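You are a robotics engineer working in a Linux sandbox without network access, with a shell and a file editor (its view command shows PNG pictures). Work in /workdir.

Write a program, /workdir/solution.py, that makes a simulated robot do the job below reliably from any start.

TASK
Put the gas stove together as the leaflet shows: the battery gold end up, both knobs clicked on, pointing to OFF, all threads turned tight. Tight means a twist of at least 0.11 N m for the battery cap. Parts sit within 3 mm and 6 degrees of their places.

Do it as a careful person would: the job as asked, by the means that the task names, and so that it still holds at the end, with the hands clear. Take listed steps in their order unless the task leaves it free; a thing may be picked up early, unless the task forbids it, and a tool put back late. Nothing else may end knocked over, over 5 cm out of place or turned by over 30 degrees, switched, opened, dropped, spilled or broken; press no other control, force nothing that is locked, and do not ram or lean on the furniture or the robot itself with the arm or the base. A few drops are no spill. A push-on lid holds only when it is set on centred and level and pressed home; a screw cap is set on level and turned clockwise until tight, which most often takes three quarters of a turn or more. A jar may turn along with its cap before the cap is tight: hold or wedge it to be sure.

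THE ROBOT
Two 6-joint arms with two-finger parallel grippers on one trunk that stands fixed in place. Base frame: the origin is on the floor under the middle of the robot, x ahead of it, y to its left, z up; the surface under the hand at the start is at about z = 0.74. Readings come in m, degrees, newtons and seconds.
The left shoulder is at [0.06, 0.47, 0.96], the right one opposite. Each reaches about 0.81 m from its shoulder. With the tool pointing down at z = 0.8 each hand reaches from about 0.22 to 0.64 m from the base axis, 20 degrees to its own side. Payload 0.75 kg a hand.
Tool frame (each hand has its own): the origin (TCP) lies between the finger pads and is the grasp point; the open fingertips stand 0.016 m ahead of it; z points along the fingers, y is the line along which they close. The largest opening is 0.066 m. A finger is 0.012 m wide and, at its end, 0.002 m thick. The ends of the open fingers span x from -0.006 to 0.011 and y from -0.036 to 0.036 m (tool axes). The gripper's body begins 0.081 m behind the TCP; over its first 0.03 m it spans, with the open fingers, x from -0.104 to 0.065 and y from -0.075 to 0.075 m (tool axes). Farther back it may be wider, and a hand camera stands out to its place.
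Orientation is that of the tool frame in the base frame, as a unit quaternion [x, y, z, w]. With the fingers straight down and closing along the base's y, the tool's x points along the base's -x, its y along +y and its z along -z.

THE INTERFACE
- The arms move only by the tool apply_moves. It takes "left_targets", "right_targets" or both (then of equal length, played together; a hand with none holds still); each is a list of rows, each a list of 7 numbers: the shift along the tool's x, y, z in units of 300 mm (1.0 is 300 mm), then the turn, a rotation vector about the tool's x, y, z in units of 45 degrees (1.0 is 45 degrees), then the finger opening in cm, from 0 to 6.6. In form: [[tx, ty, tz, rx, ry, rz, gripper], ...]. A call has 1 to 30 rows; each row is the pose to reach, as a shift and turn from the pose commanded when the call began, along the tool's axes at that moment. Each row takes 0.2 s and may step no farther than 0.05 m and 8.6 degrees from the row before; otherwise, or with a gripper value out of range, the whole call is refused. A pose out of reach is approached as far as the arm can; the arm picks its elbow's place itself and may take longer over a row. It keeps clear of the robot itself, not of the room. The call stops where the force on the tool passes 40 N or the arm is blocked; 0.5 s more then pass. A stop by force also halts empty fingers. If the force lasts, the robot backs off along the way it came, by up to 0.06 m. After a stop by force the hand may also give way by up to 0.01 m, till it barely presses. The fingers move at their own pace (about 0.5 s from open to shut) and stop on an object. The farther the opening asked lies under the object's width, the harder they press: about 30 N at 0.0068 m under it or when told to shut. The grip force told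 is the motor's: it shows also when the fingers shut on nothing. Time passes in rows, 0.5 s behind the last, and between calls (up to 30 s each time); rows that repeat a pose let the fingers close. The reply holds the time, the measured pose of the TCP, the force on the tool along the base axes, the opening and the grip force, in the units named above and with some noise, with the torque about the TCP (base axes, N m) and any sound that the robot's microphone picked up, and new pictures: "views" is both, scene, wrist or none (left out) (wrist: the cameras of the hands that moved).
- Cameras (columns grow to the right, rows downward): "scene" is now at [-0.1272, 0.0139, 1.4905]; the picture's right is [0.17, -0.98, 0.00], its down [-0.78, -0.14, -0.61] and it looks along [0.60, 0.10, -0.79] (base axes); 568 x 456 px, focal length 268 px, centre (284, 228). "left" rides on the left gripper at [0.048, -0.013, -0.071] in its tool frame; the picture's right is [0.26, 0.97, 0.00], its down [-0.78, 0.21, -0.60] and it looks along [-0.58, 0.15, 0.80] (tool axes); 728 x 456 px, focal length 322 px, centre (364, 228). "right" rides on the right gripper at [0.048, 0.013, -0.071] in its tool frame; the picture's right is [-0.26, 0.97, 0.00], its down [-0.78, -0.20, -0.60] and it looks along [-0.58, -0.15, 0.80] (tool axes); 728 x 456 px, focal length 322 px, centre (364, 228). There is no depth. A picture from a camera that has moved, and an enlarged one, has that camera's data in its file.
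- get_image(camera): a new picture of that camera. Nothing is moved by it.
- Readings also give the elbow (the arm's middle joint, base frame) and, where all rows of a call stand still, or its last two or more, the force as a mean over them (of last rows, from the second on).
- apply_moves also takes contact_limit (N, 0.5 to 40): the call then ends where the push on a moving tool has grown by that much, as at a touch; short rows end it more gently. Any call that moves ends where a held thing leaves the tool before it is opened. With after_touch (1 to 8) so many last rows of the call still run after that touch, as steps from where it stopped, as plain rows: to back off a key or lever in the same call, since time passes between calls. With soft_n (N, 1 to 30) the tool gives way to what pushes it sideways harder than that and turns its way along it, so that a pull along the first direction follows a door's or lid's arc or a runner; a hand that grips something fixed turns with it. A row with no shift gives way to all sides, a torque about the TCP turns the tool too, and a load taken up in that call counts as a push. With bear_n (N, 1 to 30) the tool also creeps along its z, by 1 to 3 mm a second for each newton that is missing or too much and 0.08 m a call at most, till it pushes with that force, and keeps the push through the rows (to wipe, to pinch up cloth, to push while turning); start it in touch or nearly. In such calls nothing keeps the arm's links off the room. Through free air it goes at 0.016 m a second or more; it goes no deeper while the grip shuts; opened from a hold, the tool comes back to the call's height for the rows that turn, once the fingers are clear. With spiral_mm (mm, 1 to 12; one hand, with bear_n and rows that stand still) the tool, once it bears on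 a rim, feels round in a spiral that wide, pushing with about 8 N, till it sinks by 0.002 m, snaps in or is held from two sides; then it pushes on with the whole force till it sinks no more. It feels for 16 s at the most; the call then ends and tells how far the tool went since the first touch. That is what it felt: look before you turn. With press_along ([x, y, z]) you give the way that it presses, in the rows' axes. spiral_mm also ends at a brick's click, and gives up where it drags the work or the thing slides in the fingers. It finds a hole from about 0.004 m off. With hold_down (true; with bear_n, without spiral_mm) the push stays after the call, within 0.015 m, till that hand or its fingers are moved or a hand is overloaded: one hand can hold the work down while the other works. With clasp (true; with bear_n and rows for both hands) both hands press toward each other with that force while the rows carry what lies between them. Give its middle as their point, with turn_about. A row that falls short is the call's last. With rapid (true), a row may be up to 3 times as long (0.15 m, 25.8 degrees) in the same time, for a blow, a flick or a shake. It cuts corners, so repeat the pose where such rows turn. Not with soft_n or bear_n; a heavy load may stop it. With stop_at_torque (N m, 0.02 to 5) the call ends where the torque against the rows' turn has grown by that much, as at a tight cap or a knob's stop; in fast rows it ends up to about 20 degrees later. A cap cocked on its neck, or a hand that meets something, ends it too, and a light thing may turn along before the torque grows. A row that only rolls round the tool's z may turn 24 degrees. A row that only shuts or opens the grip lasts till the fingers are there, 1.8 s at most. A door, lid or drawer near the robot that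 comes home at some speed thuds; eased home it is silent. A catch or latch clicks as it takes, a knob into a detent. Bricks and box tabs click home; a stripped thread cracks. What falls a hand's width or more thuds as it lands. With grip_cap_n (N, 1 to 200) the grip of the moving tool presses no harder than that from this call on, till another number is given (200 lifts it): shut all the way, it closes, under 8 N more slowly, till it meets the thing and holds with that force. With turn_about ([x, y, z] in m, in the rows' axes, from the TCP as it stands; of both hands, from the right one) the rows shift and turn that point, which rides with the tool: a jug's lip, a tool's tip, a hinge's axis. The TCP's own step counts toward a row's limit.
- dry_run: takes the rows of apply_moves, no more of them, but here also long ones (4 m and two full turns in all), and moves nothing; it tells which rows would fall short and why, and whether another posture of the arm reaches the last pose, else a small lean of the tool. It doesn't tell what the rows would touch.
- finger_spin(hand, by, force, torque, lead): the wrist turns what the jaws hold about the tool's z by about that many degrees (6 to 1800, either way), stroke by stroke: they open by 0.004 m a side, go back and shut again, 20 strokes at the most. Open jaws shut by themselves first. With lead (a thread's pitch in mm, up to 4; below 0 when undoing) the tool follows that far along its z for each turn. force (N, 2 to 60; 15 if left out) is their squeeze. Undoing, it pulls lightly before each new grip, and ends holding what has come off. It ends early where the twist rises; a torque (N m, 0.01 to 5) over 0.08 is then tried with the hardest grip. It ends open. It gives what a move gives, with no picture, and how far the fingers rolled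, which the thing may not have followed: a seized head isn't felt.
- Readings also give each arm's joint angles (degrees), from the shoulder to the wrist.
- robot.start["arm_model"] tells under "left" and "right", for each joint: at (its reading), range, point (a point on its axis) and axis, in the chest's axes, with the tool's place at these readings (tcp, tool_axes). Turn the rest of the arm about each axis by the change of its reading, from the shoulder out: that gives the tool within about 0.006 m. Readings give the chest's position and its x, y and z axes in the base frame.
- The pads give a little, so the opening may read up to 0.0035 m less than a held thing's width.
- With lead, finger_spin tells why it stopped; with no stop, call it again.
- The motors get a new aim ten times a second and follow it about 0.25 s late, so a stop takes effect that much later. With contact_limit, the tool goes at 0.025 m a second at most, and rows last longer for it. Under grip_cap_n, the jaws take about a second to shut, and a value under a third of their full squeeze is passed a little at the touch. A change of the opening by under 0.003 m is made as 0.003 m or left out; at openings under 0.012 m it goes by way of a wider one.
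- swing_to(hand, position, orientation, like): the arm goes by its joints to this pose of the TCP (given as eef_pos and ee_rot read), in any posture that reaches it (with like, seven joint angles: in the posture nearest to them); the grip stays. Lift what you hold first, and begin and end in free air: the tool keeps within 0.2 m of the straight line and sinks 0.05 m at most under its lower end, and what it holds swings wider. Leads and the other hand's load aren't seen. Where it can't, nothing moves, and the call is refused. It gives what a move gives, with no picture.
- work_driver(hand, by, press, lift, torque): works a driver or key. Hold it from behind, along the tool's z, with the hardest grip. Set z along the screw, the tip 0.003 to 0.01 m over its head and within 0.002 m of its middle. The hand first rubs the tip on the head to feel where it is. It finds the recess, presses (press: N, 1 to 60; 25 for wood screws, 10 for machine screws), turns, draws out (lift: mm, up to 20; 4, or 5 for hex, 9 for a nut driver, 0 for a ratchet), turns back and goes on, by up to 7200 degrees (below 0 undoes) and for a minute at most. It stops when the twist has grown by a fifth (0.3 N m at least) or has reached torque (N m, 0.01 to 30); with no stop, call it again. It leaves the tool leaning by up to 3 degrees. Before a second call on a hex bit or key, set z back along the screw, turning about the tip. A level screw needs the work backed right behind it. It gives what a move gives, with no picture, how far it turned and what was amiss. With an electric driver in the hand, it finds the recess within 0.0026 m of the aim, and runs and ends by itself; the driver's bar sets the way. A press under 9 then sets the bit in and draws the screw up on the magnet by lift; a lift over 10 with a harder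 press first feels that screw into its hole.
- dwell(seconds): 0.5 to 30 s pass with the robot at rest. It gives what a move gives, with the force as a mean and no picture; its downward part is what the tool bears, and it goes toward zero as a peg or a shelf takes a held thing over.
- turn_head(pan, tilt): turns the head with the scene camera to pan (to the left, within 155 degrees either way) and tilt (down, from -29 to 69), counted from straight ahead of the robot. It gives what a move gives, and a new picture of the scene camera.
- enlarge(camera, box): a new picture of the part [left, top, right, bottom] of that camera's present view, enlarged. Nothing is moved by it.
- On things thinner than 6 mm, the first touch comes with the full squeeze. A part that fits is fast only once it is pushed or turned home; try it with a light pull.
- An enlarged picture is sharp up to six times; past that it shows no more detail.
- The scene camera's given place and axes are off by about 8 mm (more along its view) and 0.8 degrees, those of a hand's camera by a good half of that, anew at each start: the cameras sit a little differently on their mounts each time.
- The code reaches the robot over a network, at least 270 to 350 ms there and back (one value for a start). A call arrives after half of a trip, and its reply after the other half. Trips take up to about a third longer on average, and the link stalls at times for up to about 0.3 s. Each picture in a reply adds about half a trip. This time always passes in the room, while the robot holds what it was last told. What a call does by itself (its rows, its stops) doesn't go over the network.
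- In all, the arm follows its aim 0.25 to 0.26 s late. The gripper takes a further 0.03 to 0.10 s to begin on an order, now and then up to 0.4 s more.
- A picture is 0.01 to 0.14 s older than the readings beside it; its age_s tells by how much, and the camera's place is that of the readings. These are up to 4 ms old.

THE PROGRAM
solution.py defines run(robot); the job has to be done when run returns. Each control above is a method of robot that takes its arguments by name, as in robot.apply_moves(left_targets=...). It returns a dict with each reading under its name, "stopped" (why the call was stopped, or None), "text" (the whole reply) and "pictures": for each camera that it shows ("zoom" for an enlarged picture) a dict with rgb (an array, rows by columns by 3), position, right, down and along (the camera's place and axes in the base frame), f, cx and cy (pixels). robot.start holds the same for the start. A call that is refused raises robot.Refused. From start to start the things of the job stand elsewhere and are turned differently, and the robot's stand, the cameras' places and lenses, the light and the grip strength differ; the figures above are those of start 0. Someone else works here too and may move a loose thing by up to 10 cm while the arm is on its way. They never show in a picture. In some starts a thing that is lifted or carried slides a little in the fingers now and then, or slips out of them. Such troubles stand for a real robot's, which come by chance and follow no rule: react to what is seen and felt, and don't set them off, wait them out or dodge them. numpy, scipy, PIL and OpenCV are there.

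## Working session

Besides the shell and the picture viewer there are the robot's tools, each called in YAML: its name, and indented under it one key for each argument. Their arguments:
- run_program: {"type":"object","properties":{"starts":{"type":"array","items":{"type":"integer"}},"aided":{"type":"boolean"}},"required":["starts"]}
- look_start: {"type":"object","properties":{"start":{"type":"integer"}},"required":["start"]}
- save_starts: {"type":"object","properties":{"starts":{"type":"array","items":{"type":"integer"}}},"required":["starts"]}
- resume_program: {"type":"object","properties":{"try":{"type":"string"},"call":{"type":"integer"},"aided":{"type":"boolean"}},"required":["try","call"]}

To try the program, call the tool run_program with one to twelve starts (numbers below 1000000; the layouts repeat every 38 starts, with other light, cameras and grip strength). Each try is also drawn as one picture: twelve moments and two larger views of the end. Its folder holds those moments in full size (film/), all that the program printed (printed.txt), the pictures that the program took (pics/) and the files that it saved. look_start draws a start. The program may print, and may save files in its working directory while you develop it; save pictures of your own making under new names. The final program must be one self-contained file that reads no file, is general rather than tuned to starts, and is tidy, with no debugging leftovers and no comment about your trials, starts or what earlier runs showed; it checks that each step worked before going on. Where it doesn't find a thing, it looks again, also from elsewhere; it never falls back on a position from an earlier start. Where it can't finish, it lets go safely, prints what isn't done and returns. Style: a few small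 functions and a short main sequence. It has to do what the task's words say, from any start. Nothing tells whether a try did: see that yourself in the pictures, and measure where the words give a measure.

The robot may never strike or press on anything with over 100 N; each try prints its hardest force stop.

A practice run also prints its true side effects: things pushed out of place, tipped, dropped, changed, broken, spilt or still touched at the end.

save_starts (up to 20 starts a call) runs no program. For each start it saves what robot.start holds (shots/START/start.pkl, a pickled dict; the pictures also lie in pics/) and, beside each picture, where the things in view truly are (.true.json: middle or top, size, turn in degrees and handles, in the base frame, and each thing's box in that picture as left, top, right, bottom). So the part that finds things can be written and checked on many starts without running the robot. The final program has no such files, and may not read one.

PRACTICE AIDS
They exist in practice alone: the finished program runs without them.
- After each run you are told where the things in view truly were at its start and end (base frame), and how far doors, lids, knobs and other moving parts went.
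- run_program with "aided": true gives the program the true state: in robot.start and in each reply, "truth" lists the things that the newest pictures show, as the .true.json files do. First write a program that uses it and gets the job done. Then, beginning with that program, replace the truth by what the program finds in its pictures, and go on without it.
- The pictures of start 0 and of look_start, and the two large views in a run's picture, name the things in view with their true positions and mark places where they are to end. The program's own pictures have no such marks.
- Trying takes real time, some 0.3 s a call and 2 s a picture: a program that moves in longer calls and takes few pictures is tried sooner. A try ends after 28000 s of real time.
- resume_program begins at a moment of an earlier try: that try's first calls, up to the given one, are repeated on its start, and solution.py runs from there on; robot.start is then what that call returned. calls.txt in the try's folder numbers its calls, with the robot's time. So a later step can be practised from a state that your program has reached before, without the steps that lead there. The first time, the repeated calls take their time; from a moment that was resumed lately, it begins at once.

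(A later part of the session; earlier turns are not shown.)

```bash
cd /workdir && cat build.sh && wc -l src/* dev/wrap.py && cat src/1_geometry.py src/2_shapes.py
```

```text
#!/bin/bash
cd /workdir; cat $(ls src/*.py | LC_ALL=C sort) > dev/all.py; cat dev/all.py dev/wrap.py > solution.py; python -m py_compile solution.py
  150 src/1_geometry.py
  160 src/2_shapes.py
  191 src/3_pictures.py
   61 src/3b_search.py
  143 src/4_arm.py
  221 src/5_bench.py
  230 src/6_handling.py
   45 dev/wrap.py
 1201 total
"""Puts the gas stove together in the order of its leaflet."""
import itertools
from collections import namedtuple

import cv2
import numpy as np
from scipy.optimize import least_squares
from scipy.spatial.transform import Rotation

inv, norm = np.linalg.inv, np.linalg.norm
SIDE = {"left": 1, "right": -1}
TABLE, HOB = 0.74, 0.81          # heights of the table and of the stove's top plate
OPEN = 0.066


class Trouble(Exception):
    """A step did not work out."""


# ---------------------------------------------------------------- poses (4 x 4 matrices; metres and degrees)

def turn(axis, degrees):
    c, s = np.cos(np.radians(degrees)), np.sin(np.radians(degrees))
    i, j = {"x": (1, 2), "y": (2, 0), "z": (0, 1)}[axis]
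    T = np.eye(4)
    T[i, i], T[i, j], T[j, i], T[j, j] = c, -s, s, c
    return T


def shift(x=0.0, y=0.0, z=0.0):
    T = np.eye(4)
    T[:3, 3] = x, y, z
    return T


def twist(v):
    T = shift(*v[:3])
    T[:3, :3] = Rotation.from_rotvec(v[3:]).as_matrix()
    return T


def untwist(T):
    return np.r_[T[:3, 3], Rotation.from_matrix(T[:3, :3]).as_rotvec()]


def carry(T, points):
    return np.asarray(points) @ T[:3, :3].T + T[:3, 3]


def carry_all(poses, points):
    poses = np.asarray(poses)
    return points @ poses[:, :3, :3].transpose(0, 2, 1) + poses[:, None, :3, 3]


def wrap(degrees, period=360):
    return (degrees + period / 2) % period - period / 2


def heading(T):
    return np.degrees(np.arctan2(T[1, 0] - T[0, 1], T[0, 0] + T[1, 1]))


def lean(T):
    return np.degrees(np.arccos(np.clip(T[2, 2], -1, 1)))


def upright(T):
    return shift(*T[:3, 3]) @ turn("z", heading(T))


def apart(A, B):
    return norm(A[:2, 3] - B[:2, 3])


def tool(point, azimuth=0.0, tilt=0.0):
    """Fingers down, tipped forward by tilt towards the azimuth, closing level."""
    return shift(*point) @ turn("z", azimuth) @ turn("y", 180 - tilt)


def between(A, B, step, angle):
    """Poses on the straight way from A to B, at most step and angle apart."""
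    spin = untwist(inv(A) @ B)[3:]
    n = int(max(norm(B[:3, 3] - A[:3, 3]) / step, np.degrees(norm(spin)) / angle)) + 1
    return [shift(*(B[:3, 3] - A[:3, 3]) * k / n) @ A @ twist(np.r_[0, 0, 0, spin * k / n])
            for k in range(1, n + 1)]


def grid(*axes):
    return np.array(list(itertools.product(*axes)), float)


# ---------------------------------------------------------------- kinematics

UPPER, FORE, HAND = (0.05955, 0.0, 0.3), 0.3, 0.1997


def shoulder(side):
    return np.array([0.06, 0.47 * SIDE[side], 0.96])


def bearing(side, point):
    way = np.asarray(point)[:2] - shoulder(side)[:2]
    return np.degrees(np.arctan2(way[1], way[0]))


def roll(side, T):
    """How far the tool is turned away from the arm's own direction."""
    return wrap(np.degrees(np.arctan2(-T[0, 1], T[1, 1])) - bearing(side, T[:3, 3]))


def forward(side, q):
    return (shift(*shoulder(side)) @ turn("z", q[0]) @ turn("y", q[1]) @ shift(*UPPER) @ turn("y", q[2])
            @ shift(z=FORE) @ turn("z", q[3]) @ turn("y", q[4]) @ turn("z", q[5]) @ shift(z=HAND))


def inverse(side, T):
    """Joint angles (elbow up) for a tool pose; the arm is stretched if the pose is too far."""
    w = T[:3, 3] - HAND * T[:3, 2] - shoulder(side)
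    upper, crook = norm(UPPER), np.arctan2(UPPER[0], UPPER[2])
    bend = np.arccos(np.clip((w @ w - upper ** 2 - FORE ** 2) / (2 * upper * FORE), -1, 0.965))
    lift = np.arctan2(norm(w[:2]), w[2]) - np.arctan2(FORE * np.sin(bend), upper + FORE * np.cos(bend))
    q = np.degrees([np.arctan2(w[1], w[0]), lift - crook, bend + crook])
    R = (turn("z", q[0]) @ turn("y", q[1] + q[2])).T @ T
    wrist = np.arctan2(R[1, 2], R[0, 2]), np.arccos(np.clip(R[2, 2], -1, 1)), np.arctan2(R[2, 1], -R[2, 0])
    return np.r_[q, np.degrees(wrist)]


def strain(side, T):
    """How hard the pose is on the arm: 0 if it is easy, infinite if it is out of reach or the wrist would flip."""
    reach = norm(T[:3, 3] - HAND * T[:3, 2] - shoulder(side))
    _, lift, _, swivel, pitch, spin = inverse(side, T)
    if reach > 0.596 or lift > 68 or abs(swivel) > 80 or not 14 < pitch < 120 or abs(spin) > 165:
        return np.inf
    return 40 * max(reach - 0.56, 0) + max(25 - pitch, 0) / 10


def eased(side, T):
    """The pose, drawn in until it is within reach and tipped back until the wrist is bent enough."""
    for _ in range(60):
        waist, _, _, swivel, pitch, _ = inverse(side, T)
        plane = shift(*T[:3, 3]) @ turn("z", waist)
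        if norm(T[:3, 3] - HAND * T[:3, 2] - shoulder(side)) > 0.597:
            T = plane @ shift(-0.002) @ inv(plane) @ T
        elif pitch < 13 or abs(swivel) > 81:
            T = plane @ turn("y", 1) @ inv(plane) @ T
        else:
            break
    return T


# ---------------------------------------------------------------- shapes

def circle(x, y, z, r, n=24, sign=0):
    """Edge samples: point, tangent, and 1 if the outside is known to be the brighter side."""
    a = (np.arange(n) + 0.5) * 2 * np.pi / n
    c, s, o = np.cos(a), np.sin(a), np.ones(n)
    return np.stack([x + r * c, y + r * s, z * o, -s, c, 0 * o, sign * o], 1)


def line(a, b, n):
    a, b = np.array(a, float), np.array(b, float)
    points = a + (b - a) * (np.arange(n)[:, None] + 0.5) / n
    return np.hstack([points, np.tile([*(b - a) / norm(b - a), 0], (n, 1))])


class Shape:
    """A solid made of turned profiles (x, y, [(r, z), ...]) and boxes (heading, low corner, high corner), in mm."""

    def __init__(self, profiles, boxes=()):
        self.profiles = [(np.array([x, y]) / 1000, np.array(corners) / 1000) for x, y, corners in profiles]
        self.boxes = [(turn("z", angle), np.array(low) / 1000, np.array(high) / 1000) for angle, low, high in boxes]
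        self.sections, edges = [], []
        for centre, corners in self.profiles:
            section = cv2.fillPoly(np.zeros((400, 400), np.uint8), [np.int32(corners * 4000 + 0.5)], 1)
            self.sections.append(cv2.erode(section, np.ones((3, 3))))
            edges += [circle(*centre, z, r, int(8 + 1200 * r)) for r, z in corners if r > 0]
        for frame, low, high in self.boxes:
            for a in itertools.product(*zip(low, high)):
                for k in np.flatnonzero((a == low) & (high - low > 0.007)):
                    ends = carry(frame, [a, np.where(np.arange(3) == k, high, a)])
                    edges.append(line(*ends, int(400 * (high - low)[k]) + 1))
        self.edges = np.vstack(edges)
        self.radius, self.height = norm(self.edges[:, :2], axis=1).max(), self.edges[:, 2].max()

    def holds(self, points):
        inside = np.zeros(points.shape[:-1], bool)
        for (centre, _), section in zip(self.profiles, self.sections):
            r, z = norm(points[..., :2] - centre, axis=-1), points[..., 2]
            inside |= (section[tuple(np.clip(np.int32(np.array([z, r]) * 4000 + 0.5), 0, 399))] > 0) & (z > 0)
        for frame, low, high in self.boxes:
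            local = points @ frame[:3, :3]
            inside |= ((local > low + 0.0003) & (local < high - 0.0003)).all(-1)
        return inside

    def outline(self, eye, floor=-1.0):
        """The edges that are seen from the eye; the last column marks those against the background."""
        edges = [self.edges]
        for centre, corners in self.profiles:
            way = eye[:2] - centre
            for (r, low), (above, high) in zip(corners, np.roll(corners, -1, 0)):
                for side in (1, -1) * int(r == above and high > low + 0.003):
                    a = np.arctan2(way[1], way[0]) + side * np.arccos(min(r / norm(way), 1))
                    x, y = centre + r * np.array([np.cos(a), np.sin(a)])
                    edges.append(line((x, y, low), (x, y, high), int(400 * (high - low)) + 1))
        edges = np.vstack(edges)
        edges = edges[edges[:, 2] >= floor]
        ray = (eye - edges[:, :3]) / norm(eye - edges[:, :3], axis=1, keepdims=True)
        steps = np.geomspace(0.001, 1.6 * self.radius + self.height, 22)[:, None, None]
        seen = ~self.holds(edges[:, :3] + steps * ray).any(0)
        edges, ray = edges[seen], ray[seen]
        return np.column_stack([edges, ~self.holds(edges[:, :3] - steps * ray).any(0)])


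def turned(*corners):
    return Shape([(0, 0, corners)])


def base_shape(r, recess):
    return turned((10.6, 0), (r, 0), (r, 24), (recess + 1.5, 24), (recess, 22.5), (recess, 17.3), (10.6, 17.3))


def flame_shape(r, spigot):
    return turned((12.5, 0), (spigot, 0), (spigot, 6.3), (r, 6.3), (r, 15.5), (r - 2, 17.5), (14, 17.5), (12.5, 16))


def cap_shape(r):
    return turned((0, 0), (11.9, 0), (11.9, 6.5), (r, 6.5), (r, 14), (r - 2, 16), (0, 16))


BATTERY = turned((0, 0), (12, 0), (12.9, 1), (12.9, 33), (12.9, 48), (12, 49), (3.3, 49), (3.3, 50), (0, 50))
LID = turned((0, 0), (20.5, 0), (20.5, 22.5), (19, 24), (0, 24))
DRIP = turned((33.8, 0), (66, 0), (66, 16), (63, 16), (63, 3), (33.8, 3))
KNOB = Shape([(0, 0, [(0, 0), (17.8, 0), (17.8, 13), (16, 15), (0, 15)])],
             [(0, (-16.3, -5.5, 15), (16.3, 5.5, 27)), (0, (4, -1.55, 27), (16, 1.55, 27.6))])
SUPPORT = Shape([(0, 0, [(79.5, 17), (84.5, 17), (84.5, 23), (79.5, 23)])]
                + [(x, y, [(0, 0), (3, 0), (3, 17), (0, 17)]) for x, y in ((82, 0), (0, 82), (-82, 0), (0, -82))],
                [(a, (r, -2.5, low), (86.7, 2.5, high)) for a in (0, 90, 180, 270)
                 for r, low, high in ((77.3, 23, 52), (30.3, 52, 63.7))])

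# Where and how the fingers take a part, in its own frame: the direction of the hand, the place along and across
# it, the lowest and highest level gripped, the width there, the opening to come with and how much worse it is.
Hold = namedtuple("Hold", "angle along across low high width opening cost", defaults=[0])
# paint: a colour and the radius and height at which it shows; period: the turn after which a part looks the same.
# Heights over the hob: where the part meets its seat, how far the hand lowers it, and where it sits in the end.
Kind = namedtuple("Kind", "shape paint period holds entry rest seat")


def round_holds(low, high, width, *walls):
    return [Hold(0, 0, across, low, high, width, min(width + 0.02, OPEN)) for across in walls or [0]]


SUPPORT_HOLDS = ([Hold(0, along, 0, 0.051, 0.064, 0.005, 0.025, cost) for along, cost in ((-0.042, 0), (0.042, 0.5), (-0.07, 2))]
                 + [Hold(45, 0, across, 0.009, 0.023, 0.005, 0.025, 5) for across in (0.082, -0.082)])
FLAME_HOLDS = [Hold(0, 0, across, 0.007, 0.017, 0.025, 0.036) for across in (0.023, -0.023)]
KNOB_HOLDS = ([Hold(angle, 0, 0, 0.0165, 0.027, 0.0106, 0.026) for angle in (0, 180)]
              + [Hold(angle, 0, 0, 0.004, 0.014, 0.0356, 0.052, 2) for angle in range(0, 360, 45)])
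KINDS = {
    "battery": Kind(BATTERY, ("brass", 0.008, 0.049), 0, round_holds(0.032, 0.048, 0.026), 0.012, -0.016, -0.03),
    "battery cap": Kind(LID, ("red", 0.012, 0.024), 0, round_holds(0.008, 0.022, 0.041), 0.014, 0.004, 0),
    "drip ring": Kind(DRIP, ("grey", 0.045, 0.003), 0, round_holds(0.0055, 0.016, 0.003, 0.0645, -0.0645), 0.004, 0, 0),
    "large base": Kind(base_shape(28.8, 21.8), ("grey", 0.026, 0.024), 0, round_holds(0.01, 0.024, 0.0576),
                       0.02, 0.004, 0.004),
    "small base": Kind(base_shape(23.4, 17.3), ("grey", 0.021, 0.024), 0, round_holds(0.01, 0.024, 0.0468),
                       0.02, 0.004, 0.004),
    "large flame ring": Kind(flame_shape(36, 21.2), ("brass", 0.024, 0.0175), 0, FLAME_HOLDS, 0.028, 0.0217, 0.0217),
    "small flame ring": Kind(flame_shape(28, 16.7), ("brass", 0.02, 0.0175), 0, round_holds(0.005, 0.016, 0.056),
                             0.028, 0.0217, 0.0217),
    "large burner cap": Kind(cap_shape(22), ("black", 0.012, 0.016), 0, round_holds(0.0075, 0.015, 0.044),
                             0.0392, 0.0327, 0.0327),
    "small burner cap": Kind(cap_shape(17.5), ("black", 0.01, 0.016), 0, round_holds(0.0075, 0.015, 0.035),
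                             0.0392, 0.0327, 0.0327),
    "pan support": Kind(SUPPORT, ("black", 0.082, 0.021), 90, SUPPORT_HOLDS, 0, -0.007, -0.007),
    "knob": Kind(KNOB, ("black", 0.012, 0.015), 360, KNOB_HOLDS, 0.013, 0.0015, 0),
}

# The stove, from the middle of its top: x away from the robot, y to the left.
WELL, BURNERS, STEMS = (0.07, 0), [(0.025, 0.135), (0.025, -0.135)], [(-0.1002, 0.0617), (-0.1002, -0.0617)]
HOLES = np.array([(x + i, y + j, 0) for x, y in BURNERS for i, j in grid((0.058, -0.058), (0.058, -0.058))])
STOVE_EDGES = np.vstack([circle(*hole, 0.00433, 16, 1) for hole in HOLES]
                        + [circle(x + 0.021, y, 0, 0.0026, 8) for x, y in STEMS]
                        + [line((0.135, y, 0), (-0.135, y, 0), 24) for y in (0.25, -0.25)]
                        + [line((0.135, 0.25, 0), (0.135, -0.25, 0), 40)])
STEPS = ([("battery", WELL), ("battery cap", WELL)] + [("drip ring", place) for place in BURNERS]
         + [(f"{size} {name}", place) for name in ("base", "flame ring", "burner cap")
            for size, place in zip(("large", "small"), BURNERS)]
         + [("pan support", place) for place in BURNERS] + [("knob", place) for place in STEMS])


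def finger(width, side, backs):
    """Corners of a finger's cross sections at these distances behind its tip, in the tool's frame."""
    return np.array([(x, side * (width / 2 + y), 0.016 - back) for back in backs
                     for x in (-0.001 - 0.356 * back, 0.0088 + 0.204 * back) for y in (0, 0.0021 + 0.425 * back)])


def finger_edges(side):
    tip, base = finger(OPEN, side, [0]), finger(OPEN, side, [0.04])
    return np.vstack([line(tip[3], base[3], 20), line(tip[0], base[0] + [0, side * 0.0039, 0], 20),
                      line(tip[0], tip[2], 8)])


HAND_BODY = np.vstack([grid((-0.035, 0, 0.035), np.linspace(-0.075, 0.075, 7), [-0.081]),
                       grid((-0.104, -0.07, 0.065), (-0.025, 0, 0.025), [-0.081]),
                       grid([0.062], (-0.025, 0, 0.025), [-0.062]),
                       grid((-0.1, 0.06), (-0.05, 0.05), (-0.13, -0.2))])


def hand_points(width):
    return np.vstack([HAND_BODY] + [finger(width, side, np.arange(0.007, 0.08, 0.014)) for side in (1, -1)])
```

```bash
cd /workdir && cat src/3_pictures.py src/3b_search.py
```

```text
# ---------------------------------------------------------------- pictures

def camera_pose(picture):
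    T = shift(*picture["position"])
    axes = np.stack([picture["right"], picture["down"], picture["along"]], 1)
    T[:3, :3] = Rotation.from_matrix(axes).as_matrix()
    return T


class View:
    """A picture with the best known pose of its camera."""

    def __init__(self, picture, pose):
        self.pose, self.f = pose, picture["f"]
        self.centre = np.array([picture["cx"], picture["cy"]])
        self.rgb = picture["rgb"]
        self.tone = cv2.GaussianBlur(np.sqrt(self.rgb.astype(np.float32) + 4), (0, 0), 0.8)
        self.clear = np.pad(np.ones(np.subtract(self.rgb.shape[:2], 6), np.uint8), 3)
        self.slopes = {}

    def pixel(self, points):
        p = carry(inv(self.pose), points)
        return p[..., :2] / np.maximum(p[..., 2:], 1e-3) * self.f + self.centre

    def ground(self, pixels, z):
        rays = np.insert((pixels - self.centre) / self.f, 2, 1, axis=-1) @ self.pose[:3, :3].T
        return self.pose[:3, 3] + rays * (z - self.pose[2, 3]) / np.minimum(rays[..., 2:], -1e-6)

    def sample(self, image, pixels):
        grid = np.float32(pixels - 0.5).reshape(-1, pixels.shape[-2], 2)
        values = cv2.remap(image, grid, None, cv2.INTER_LINEAR)
        return values.reshape(pixels.shape[:-1] + image.shape[2:])

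    def shows(self, points):
        pixels = np.clip(self.pixel(points), 0, np.subtract(self.clear.shape[::-1], 1)).astype(int)
        return self.clear[pixels[..., 1], pixels[..., 0]] > 0

    def normals(self, T, edges):
        at = self.pixel(carry(T, edges[:, :3]))
        along = self.pixel(carry(T, edges[:, :3] + 1e-4 * edges[:, 3:6])) - at
        along /= norm(along, axis=1, keepdims=True) + 1e-12
        return at, along @ [[0, 1], [-1, 0]]

    def nearest_edges(self, T, edges, reach):
        """For each sample the place, normal and strength of the picture's edge next to it, and whether it is in view."""
        at, across = self.normals(T, edges)
        steps = np.arange(-reach - 1, reach + 1.1, 0.5)
        comb = at[:, None] + steps[:, None] * across[:, None]
        lanes = [self.sample(self.tone, comb + k * across[:, None, ::-1] * [1, -1]) for k in (-1, 0, 1)]
        slope = sum(lane[:, 2:] - lane[:, :-2] for lane in lanes) / 3
        size = norm(slope, axis=2) / 1.73 * (slope.sum(2) * edges[:, 6:7] >= 0)
        peak = (size[:, 1:-1] >= size[:, 2:]) & (size[:, 1:-1] > size[:, :-2])
        strength = peak * np.maximum(size[:, 1:-1] - norm(lanes[2] - lanes[0], axis=2)[:, 2:-2] / 1.73 - 0.05, 0)
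        rows, best = np.arange(len(at)), (strength * np.exp(-0.5 * (steps[2:-2] / (0.6 * reach)) ** 2)).argmax(1)
        a, b, c = (size[rows, best + k] for k in range(3))
        offset = steps[best + 2] + np.clip(0.25 * (a - c) / np.minimum(a - 2 * b + c, -1e-6), -0.5, 0.5)
        seen = self.sample(self.clear, comb[:, [0, len(steps) // 2, -1]]).all(1)
        return at + offset[:, None] * across, across, strength[rows, best] * seen, seen

    def hide(self, points):
        """Leaves out the part of the picture that lies behind the hull of the points."""
        hull = cv2.convexHull(np.int32(np.clip(self.pixel(points), -9000, 9000)))
        cv2.polylines(cv2.fillConvexPoly(self.clear, hull, 0), [hull], True, 0, 5)
        self.slopes = {}

    def blur(self, T, size):
        """A length at the pose T in pixels, to the nearest half."""
        return round(2 * float(np.clip(size * self.f / norm(T[:3, 3] - self.pose[:3, 3]), 0.5, 4))) / 2

    def scan(self, T, edges, offsets, blur):
        """How well the picture's edges follow the given ones (the silhouette most), for each offset of the pose T."""
        if blur not in self.slopes:
            tone = cv2.GaussianBlur(self.tone, (0, 0), blur)
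            dx, dy = (cv2.Sobel(tone, -1, *way) * (blur + 0.8) / 8 for way in ((1, 0), (0, 1)))
            xx, yy, xy = (dx * dx).mean(2), (dy * dy).mean(2), (dx * dy).mean(2)
            self.slopes[blur] = np.dstack([xx - yy, 2 * xy]) * (self.clear / (xx + yy + 0.03))[..., None]
        across = self.normals(T, edges)[1]
        doubled = np.stack([across[:, 0] ** 2 - across[:, 1] ** 2, 2 * across[:, 0] * across[:, 1]], 1)
        pixels = self.pixel(carry(T, edges[:, :3]) + offsets[:, None])
        return np.average((self.sample(self.slopes[blur], pixels) * doubled).sum(2), 1, 1 + edges[:, 7])

    def holes(self):
        """Places on the hob's plane of dark round spots as large as the holes for the pan supports."""
        grey = self.tone.mean(2) ** 2
        dark = grey < 0.55 * cv2.morphologyEx(grey, cv2.MORPH_CLOSE, np.ones((45, 45), np.uint8))
        found = []
        for contour in cv2.findContours(np.uint8(dark), cv2.RETR_LIST, cv2.CHAIN_APPROX_NONE)[0]:
            rim = self.ground(contour[:, 0] + 0.5, HOB)
            radii = norm(rim - rim.mean(0), axis=1)
            if len(rim) > 7 and 0.0022 < radii.mean() < 0.0065 and radii.std() < 0.25 * radii.mean():
                found.append(rim.mean(0))
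        return np.reshape(found, (-1, 3))


def fit(view, outline, T, slack, reaches=(5, 3, 2, 2)):
    """Moves the pose T, within its slack, until the outline lies on the view's edges.

    Returns the pose, its information matrix and the share of the outline that was found.
    """
    start, x, prior = T, np.zeros(6), np.diag(np.maximum(slack, 1e-6) ** -2.0)
    for reach in reaches:
        edges = outline(carry(inv(T), view.pose[:3, 3]))
        found, across, strength, seen = view.nearest_edges(T, edges, reach)
        weight = np.minimum(strength / 0.3, 1)
        miss, *moved = [((view.pixel(carry(start @ twist(x + dx), edges[:, :3])) - found) * across).sum(1)
                        for dx in np.vstack([np.zeros(6), 1e-5 * np.eye(6)])]
        J, dx = (moved - miss).T / 1e-5, np.zeros(6)
        for scale in reach * np.array([1, 0.5, 0.3, 0.25, 0.25]):
            w = weight / (1 + ((miss + J @ dx) / scale) ** 2) ** 2
            information = J.T @ (J * w[:, None]) + prior
            dx = -np.linalg.solve(information, J.T @ (w * miss) + prior @ x)
        x = x + dx
        T = start @ twist(x)
    return T, information, (weight * (abs(miss + J @ dx) < 1)).sum() / max(seen.sum(), 1)


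def support_of(view, shape, T, floor=-1.0):
    """The share of the shape's edges, or of its silhouette alone, that the view shows at the pose T."""
    edges = shape.outline(carry(inv(T), view.pose[:3, 3]), floor)
    _, _, strength, seen = view.nearest_edges(T, edges, 1)
    return max(np.minimum(strength[some] / 0.15, 1).sum() / max(seen[some].sum(), 0.3 * some.sum(), 1)
               for some in (edges[:, 7] > 0, edges[:, 7] >= 0))


def refine(view, shape, poses, offsets, slack, floor=-1.0):
    """The best fit of the shape from among the poses with their offsets, and how well it is seen."""
    outlines = [shape.outline(carry(inv(T), view.pose[:3, 3]), floor) for T in poses]
    coarse, fine = view.blur(poses[0], 0.0008), view.blur(poses[0], 0.0003)
    scores = np.array([view.scan(T, edges[::1 + len(edges) // 200], offsets, coarse) for T, edges in zip(poses, outlines)])
    nudges, starts = grid(*[np.linspace(-0.001, 0.001, 5)] * 3) * (np.ptp(offsets, axis=0) > 0), []
    while len(starts) < 10 and scores.max() > -1:
        k, j = np.unravel_index(scores.argmax(), scores.shape)
        closer = view.scan(poses[k], outlines[k], offsets[j] + nudges, fine)
        starts.append((closer.max(), shift(*offsets[j] + nudges[closer.argmax()]) @ poses[k]))
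        scores[k, norm(offsets - offsets[j], axis=1) < 0.0024] = -1
    fits = [fit(view, lambda eye: shape.outline(eye, floor), T, slack, (3, 2, 2))[0]
            for _, T in sorted(starts, key=lambda start: -start[0])[:3]]
    return max(((T, support_of(view, shape, T, floor)) for T in fits), key=lambda result: result[1])


def match_holes(view, stove, reach):
    """The stove's pose as this view has it, roughly, from the holes in its top."""
    spots, holes = view.holes(), carry(stove, HOLES)
    guesses = [s - h for s in spots for h in holes if norm(s - h) < reach]
    if not guesses:
        return stove, 0

    def gaps(guess):
        return norm(spots[:, None] - holes - guess, axis=2)

    guess = max(guesses, key=lambda g: np.exp(-(gaps(g).min(0) / 0.015) ** 2).sum() - 0.3 * norm(g) / reach)
    paired = gaps(guess).min(0) < 0.03
    pixels = view.pixel(spots[gaps(guess).argmin(0)[paired]])
    eye = view.pose

    def moved(x):
        return shift(*guess) @ eye @ twist(x) @ inv(eye) @ stove

    def misfit(x):
        return np.r_[(view.pixel(carry(moved(x), HOLES[paired])) - pixels).ravel(), x[:3] / 0.01, x[3:] / 0.05]

    result = least_squares(misfit, np.zeros(6), loss="soft_l1")
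    return moved(result.x), int((norm(result.fun[:-6].reshape(-1, 2), axis=1) < 4).sum())


def locate_stove(view, stove, reach):
    rough, holes = match_holes(view, stove, reach)
    pose, information, _ = fit(view, lambda eye: STOVE_EDGES, rough, [0.01] * 3 + [0.05] * 3)
    return pose, information, holes


def table_view(robot, pose=None, zoom=3):
    """The head camera's enlarged pictures of the table, joined into one."""
    base = robot.start["pictures"]["scene"]
    height, width = base["rgb"].shape[:2]
    corners = View(base, camera_pose(base)).pixel([(x, y, TABLE) for x in (0.2, 0.92) for y in (-0.68, 0.72)])
    left, top = np.maximum(corners.min(0), 0).astype(int)
    right, bottom = np.minimum(corners.max(0), (width, height)).astype(int)
    w, h = width / zoom, height / zoom
    joined = np.zeros((zoom * height, zoom * width, 3), np.uint8)
    for u in np.linspace(left, right - w, int(np.ceil((right - left) / (w - 4)))):
        for v in np.linspace(top, bottom - h, int(np.ceil((bottom - top) / (h - 4)))):
            tile = robot.enlarge(camera="scene", box=[u, v, u + w, v + h])["pictures"]["zoom"]
            k = zoom * base["f"] / tile["f"]
            warp = np.array([[k, 0, zoom * base["cx"] - k * (tile["cx"] - 0.5) - 0.5],
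                             [0, k, zoom * base["cy"] - k * (tile["cy"] - 0.5) - 0.5]])
            cv2.warpAffine(tile["rgb"], warp, joined.shape[1::-1], joined, cv2.INTER_LINEAR, cv2.BORDER_TRANSPARENT)
    picture = {"rgb": joined, **{key: zoom * base[key] for key in ("f", "cx", "cy")}}
    return View(picture, camera_pose(base) if pose is None else pose)


# ---------------------------------------------------------------- finding the parts

def painted(view, kind, poses):
    """For each pose the share of the part's top, as far as it is in view, that has the part's colour."""
    colour, radius, height = kind.paint
    points = carry_all(poses, np.vstack([circle(0, 0, height, radius, 12)]
                                        + [circle(0, 0, 0, kind.shape.radius + gap, 8) for gap in (0.012, 0.035)])[:, :3])
    tone = view.sample(view.tone, view.pixel(points)) + 0.1
    top, around, shown = tone[:, :12], np.quantile(tone[:, 12:].max(2), 0.8, axis=1, keepdims=True), view.shows(points[:, :12])
    red, brass = top[..., 0] > 1.38 * top[..., 1], top[..., 1] > 1.35 * top[..., 2]
    plain, level = ~red & ~brass, top.max(2) / around
    fitting = {"red": red, "brass": brass & ~red, "black": plain & (level < 0.75), "grey": plain & (level > 0.62)}[colour]
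    return (fitting & shown).sum(1) / np.maximum(shown.sum(1), 3)


def knob_mark(view, T):
    """The knob's pose, turned to where its white line is, and how plainly the line shows."""
    poses = [shift(*offset) @ T @ turn("z", angle) for angle in range(0, 360, 4)
             for offset in grid((-0.0015, 0, 0.0015), (-0.0015, 0, 0.0015), [0])]
    spots = grid((0.0065, 0.0095, 0.0125), (-0.0036, 0, 0.0036), [KNOB.height])
    tone = view.sample(view.tone, view.pixel(carry_all(poses, spots))).min(2).reshape(-1, 3, 3)
    contrast = (np.log(tone[..., 1] + 0.1) - np.log(tone[..., ::2].max(2) + 0.1)).mean(1)
    return poses[contrast.argmax()], contrast.max()


def match(view, kind, T, radius, height=0.0, tilt=0.005, floor=-1.0, turns=(-6, -3, 0, 3, 6)):
    """The pose at which the view shows this kind of part near the pose T, and how well (from 0 to 1)."""
    span = np.arange(-radius, radius + 1e-6, 0.0015)
    offsets = grid(span, span, np.arange(-height, height + 1e-6, 0.0015))
    slack = [0.003, 0.003, max(height / 3, 0.0003), tilt, tilt, 0.1 * bool(kind.period)]
    poses = [T @ turn("z", angle) for angle in (turns if kind.period else [0])]
    pose, share = refine(view, kind.shape, poses, offsets, slack, floor)
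    if kind.paint[0] == "black" and kind.shape is not SUPPORT:
        marked, contrast = knob_mark(view, pose)
        if kind.shape is KNOB and abs(wrap(heading(marked) - heading(pose))) > 10:
            pose, share = refine(view, KNOB, [marked @ turn("z", a) for a in (-4, 0, 4)], offsets[:1] * 0, slack, floor)
        share *= 1.0 if (contrast > 0.25) == (kind.shape is KNOB) else 0.5
    return pose, share * min(painted(view, kind, [pose])[0] / 0.6, 1)


def search(view, kind, spots):
    """The likeliest poses of this kind of part among the spots, each with how well it is seen."""
    if not len(spots):
        return []
    poses = np.tile(np.eye(4), (len(spots), 1, 1))
    poses[:, :3, 3] = spots
    spots = spots[np.concatenate([painted(view, kind, some) for some in np.array_split(poses, 1 + len(poses) // 9000)]) > 0.4]
    tiles, scores = np.unique(np.round(spots / 0.08), axis=0, return_inverse=True)[1].ravel(), np.zeros(len(spots))
    for tile in np.unique(tiles):
        T = shift(*spots[tiles == tile].mean(0))
        edges = kind.shape.outline(view.pose[:3, 3] - T[:3, 3])
        edges = edges[edges[:, 2] < 0.024] if kind.period else edges
        scores[tiles == tile] = view.scan(T, edges[::1 + len(edges) // 70], spots[tiles == tile] - T[:3, 3], view.blur(T, 0.0015))
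    found = []
    while len(found) < 8 and scores.max(initial=0) > 0.1:
        spot = spots[scores.argmax()]
        found.append(match(view, kind, shift(*spot), 0.006, turns=np.arange(15) * kind.period / 15))
        scores[norm(spots - spot, axis=1) < 0.012 + kind.shape.radius / 2] = 0
    return found
```

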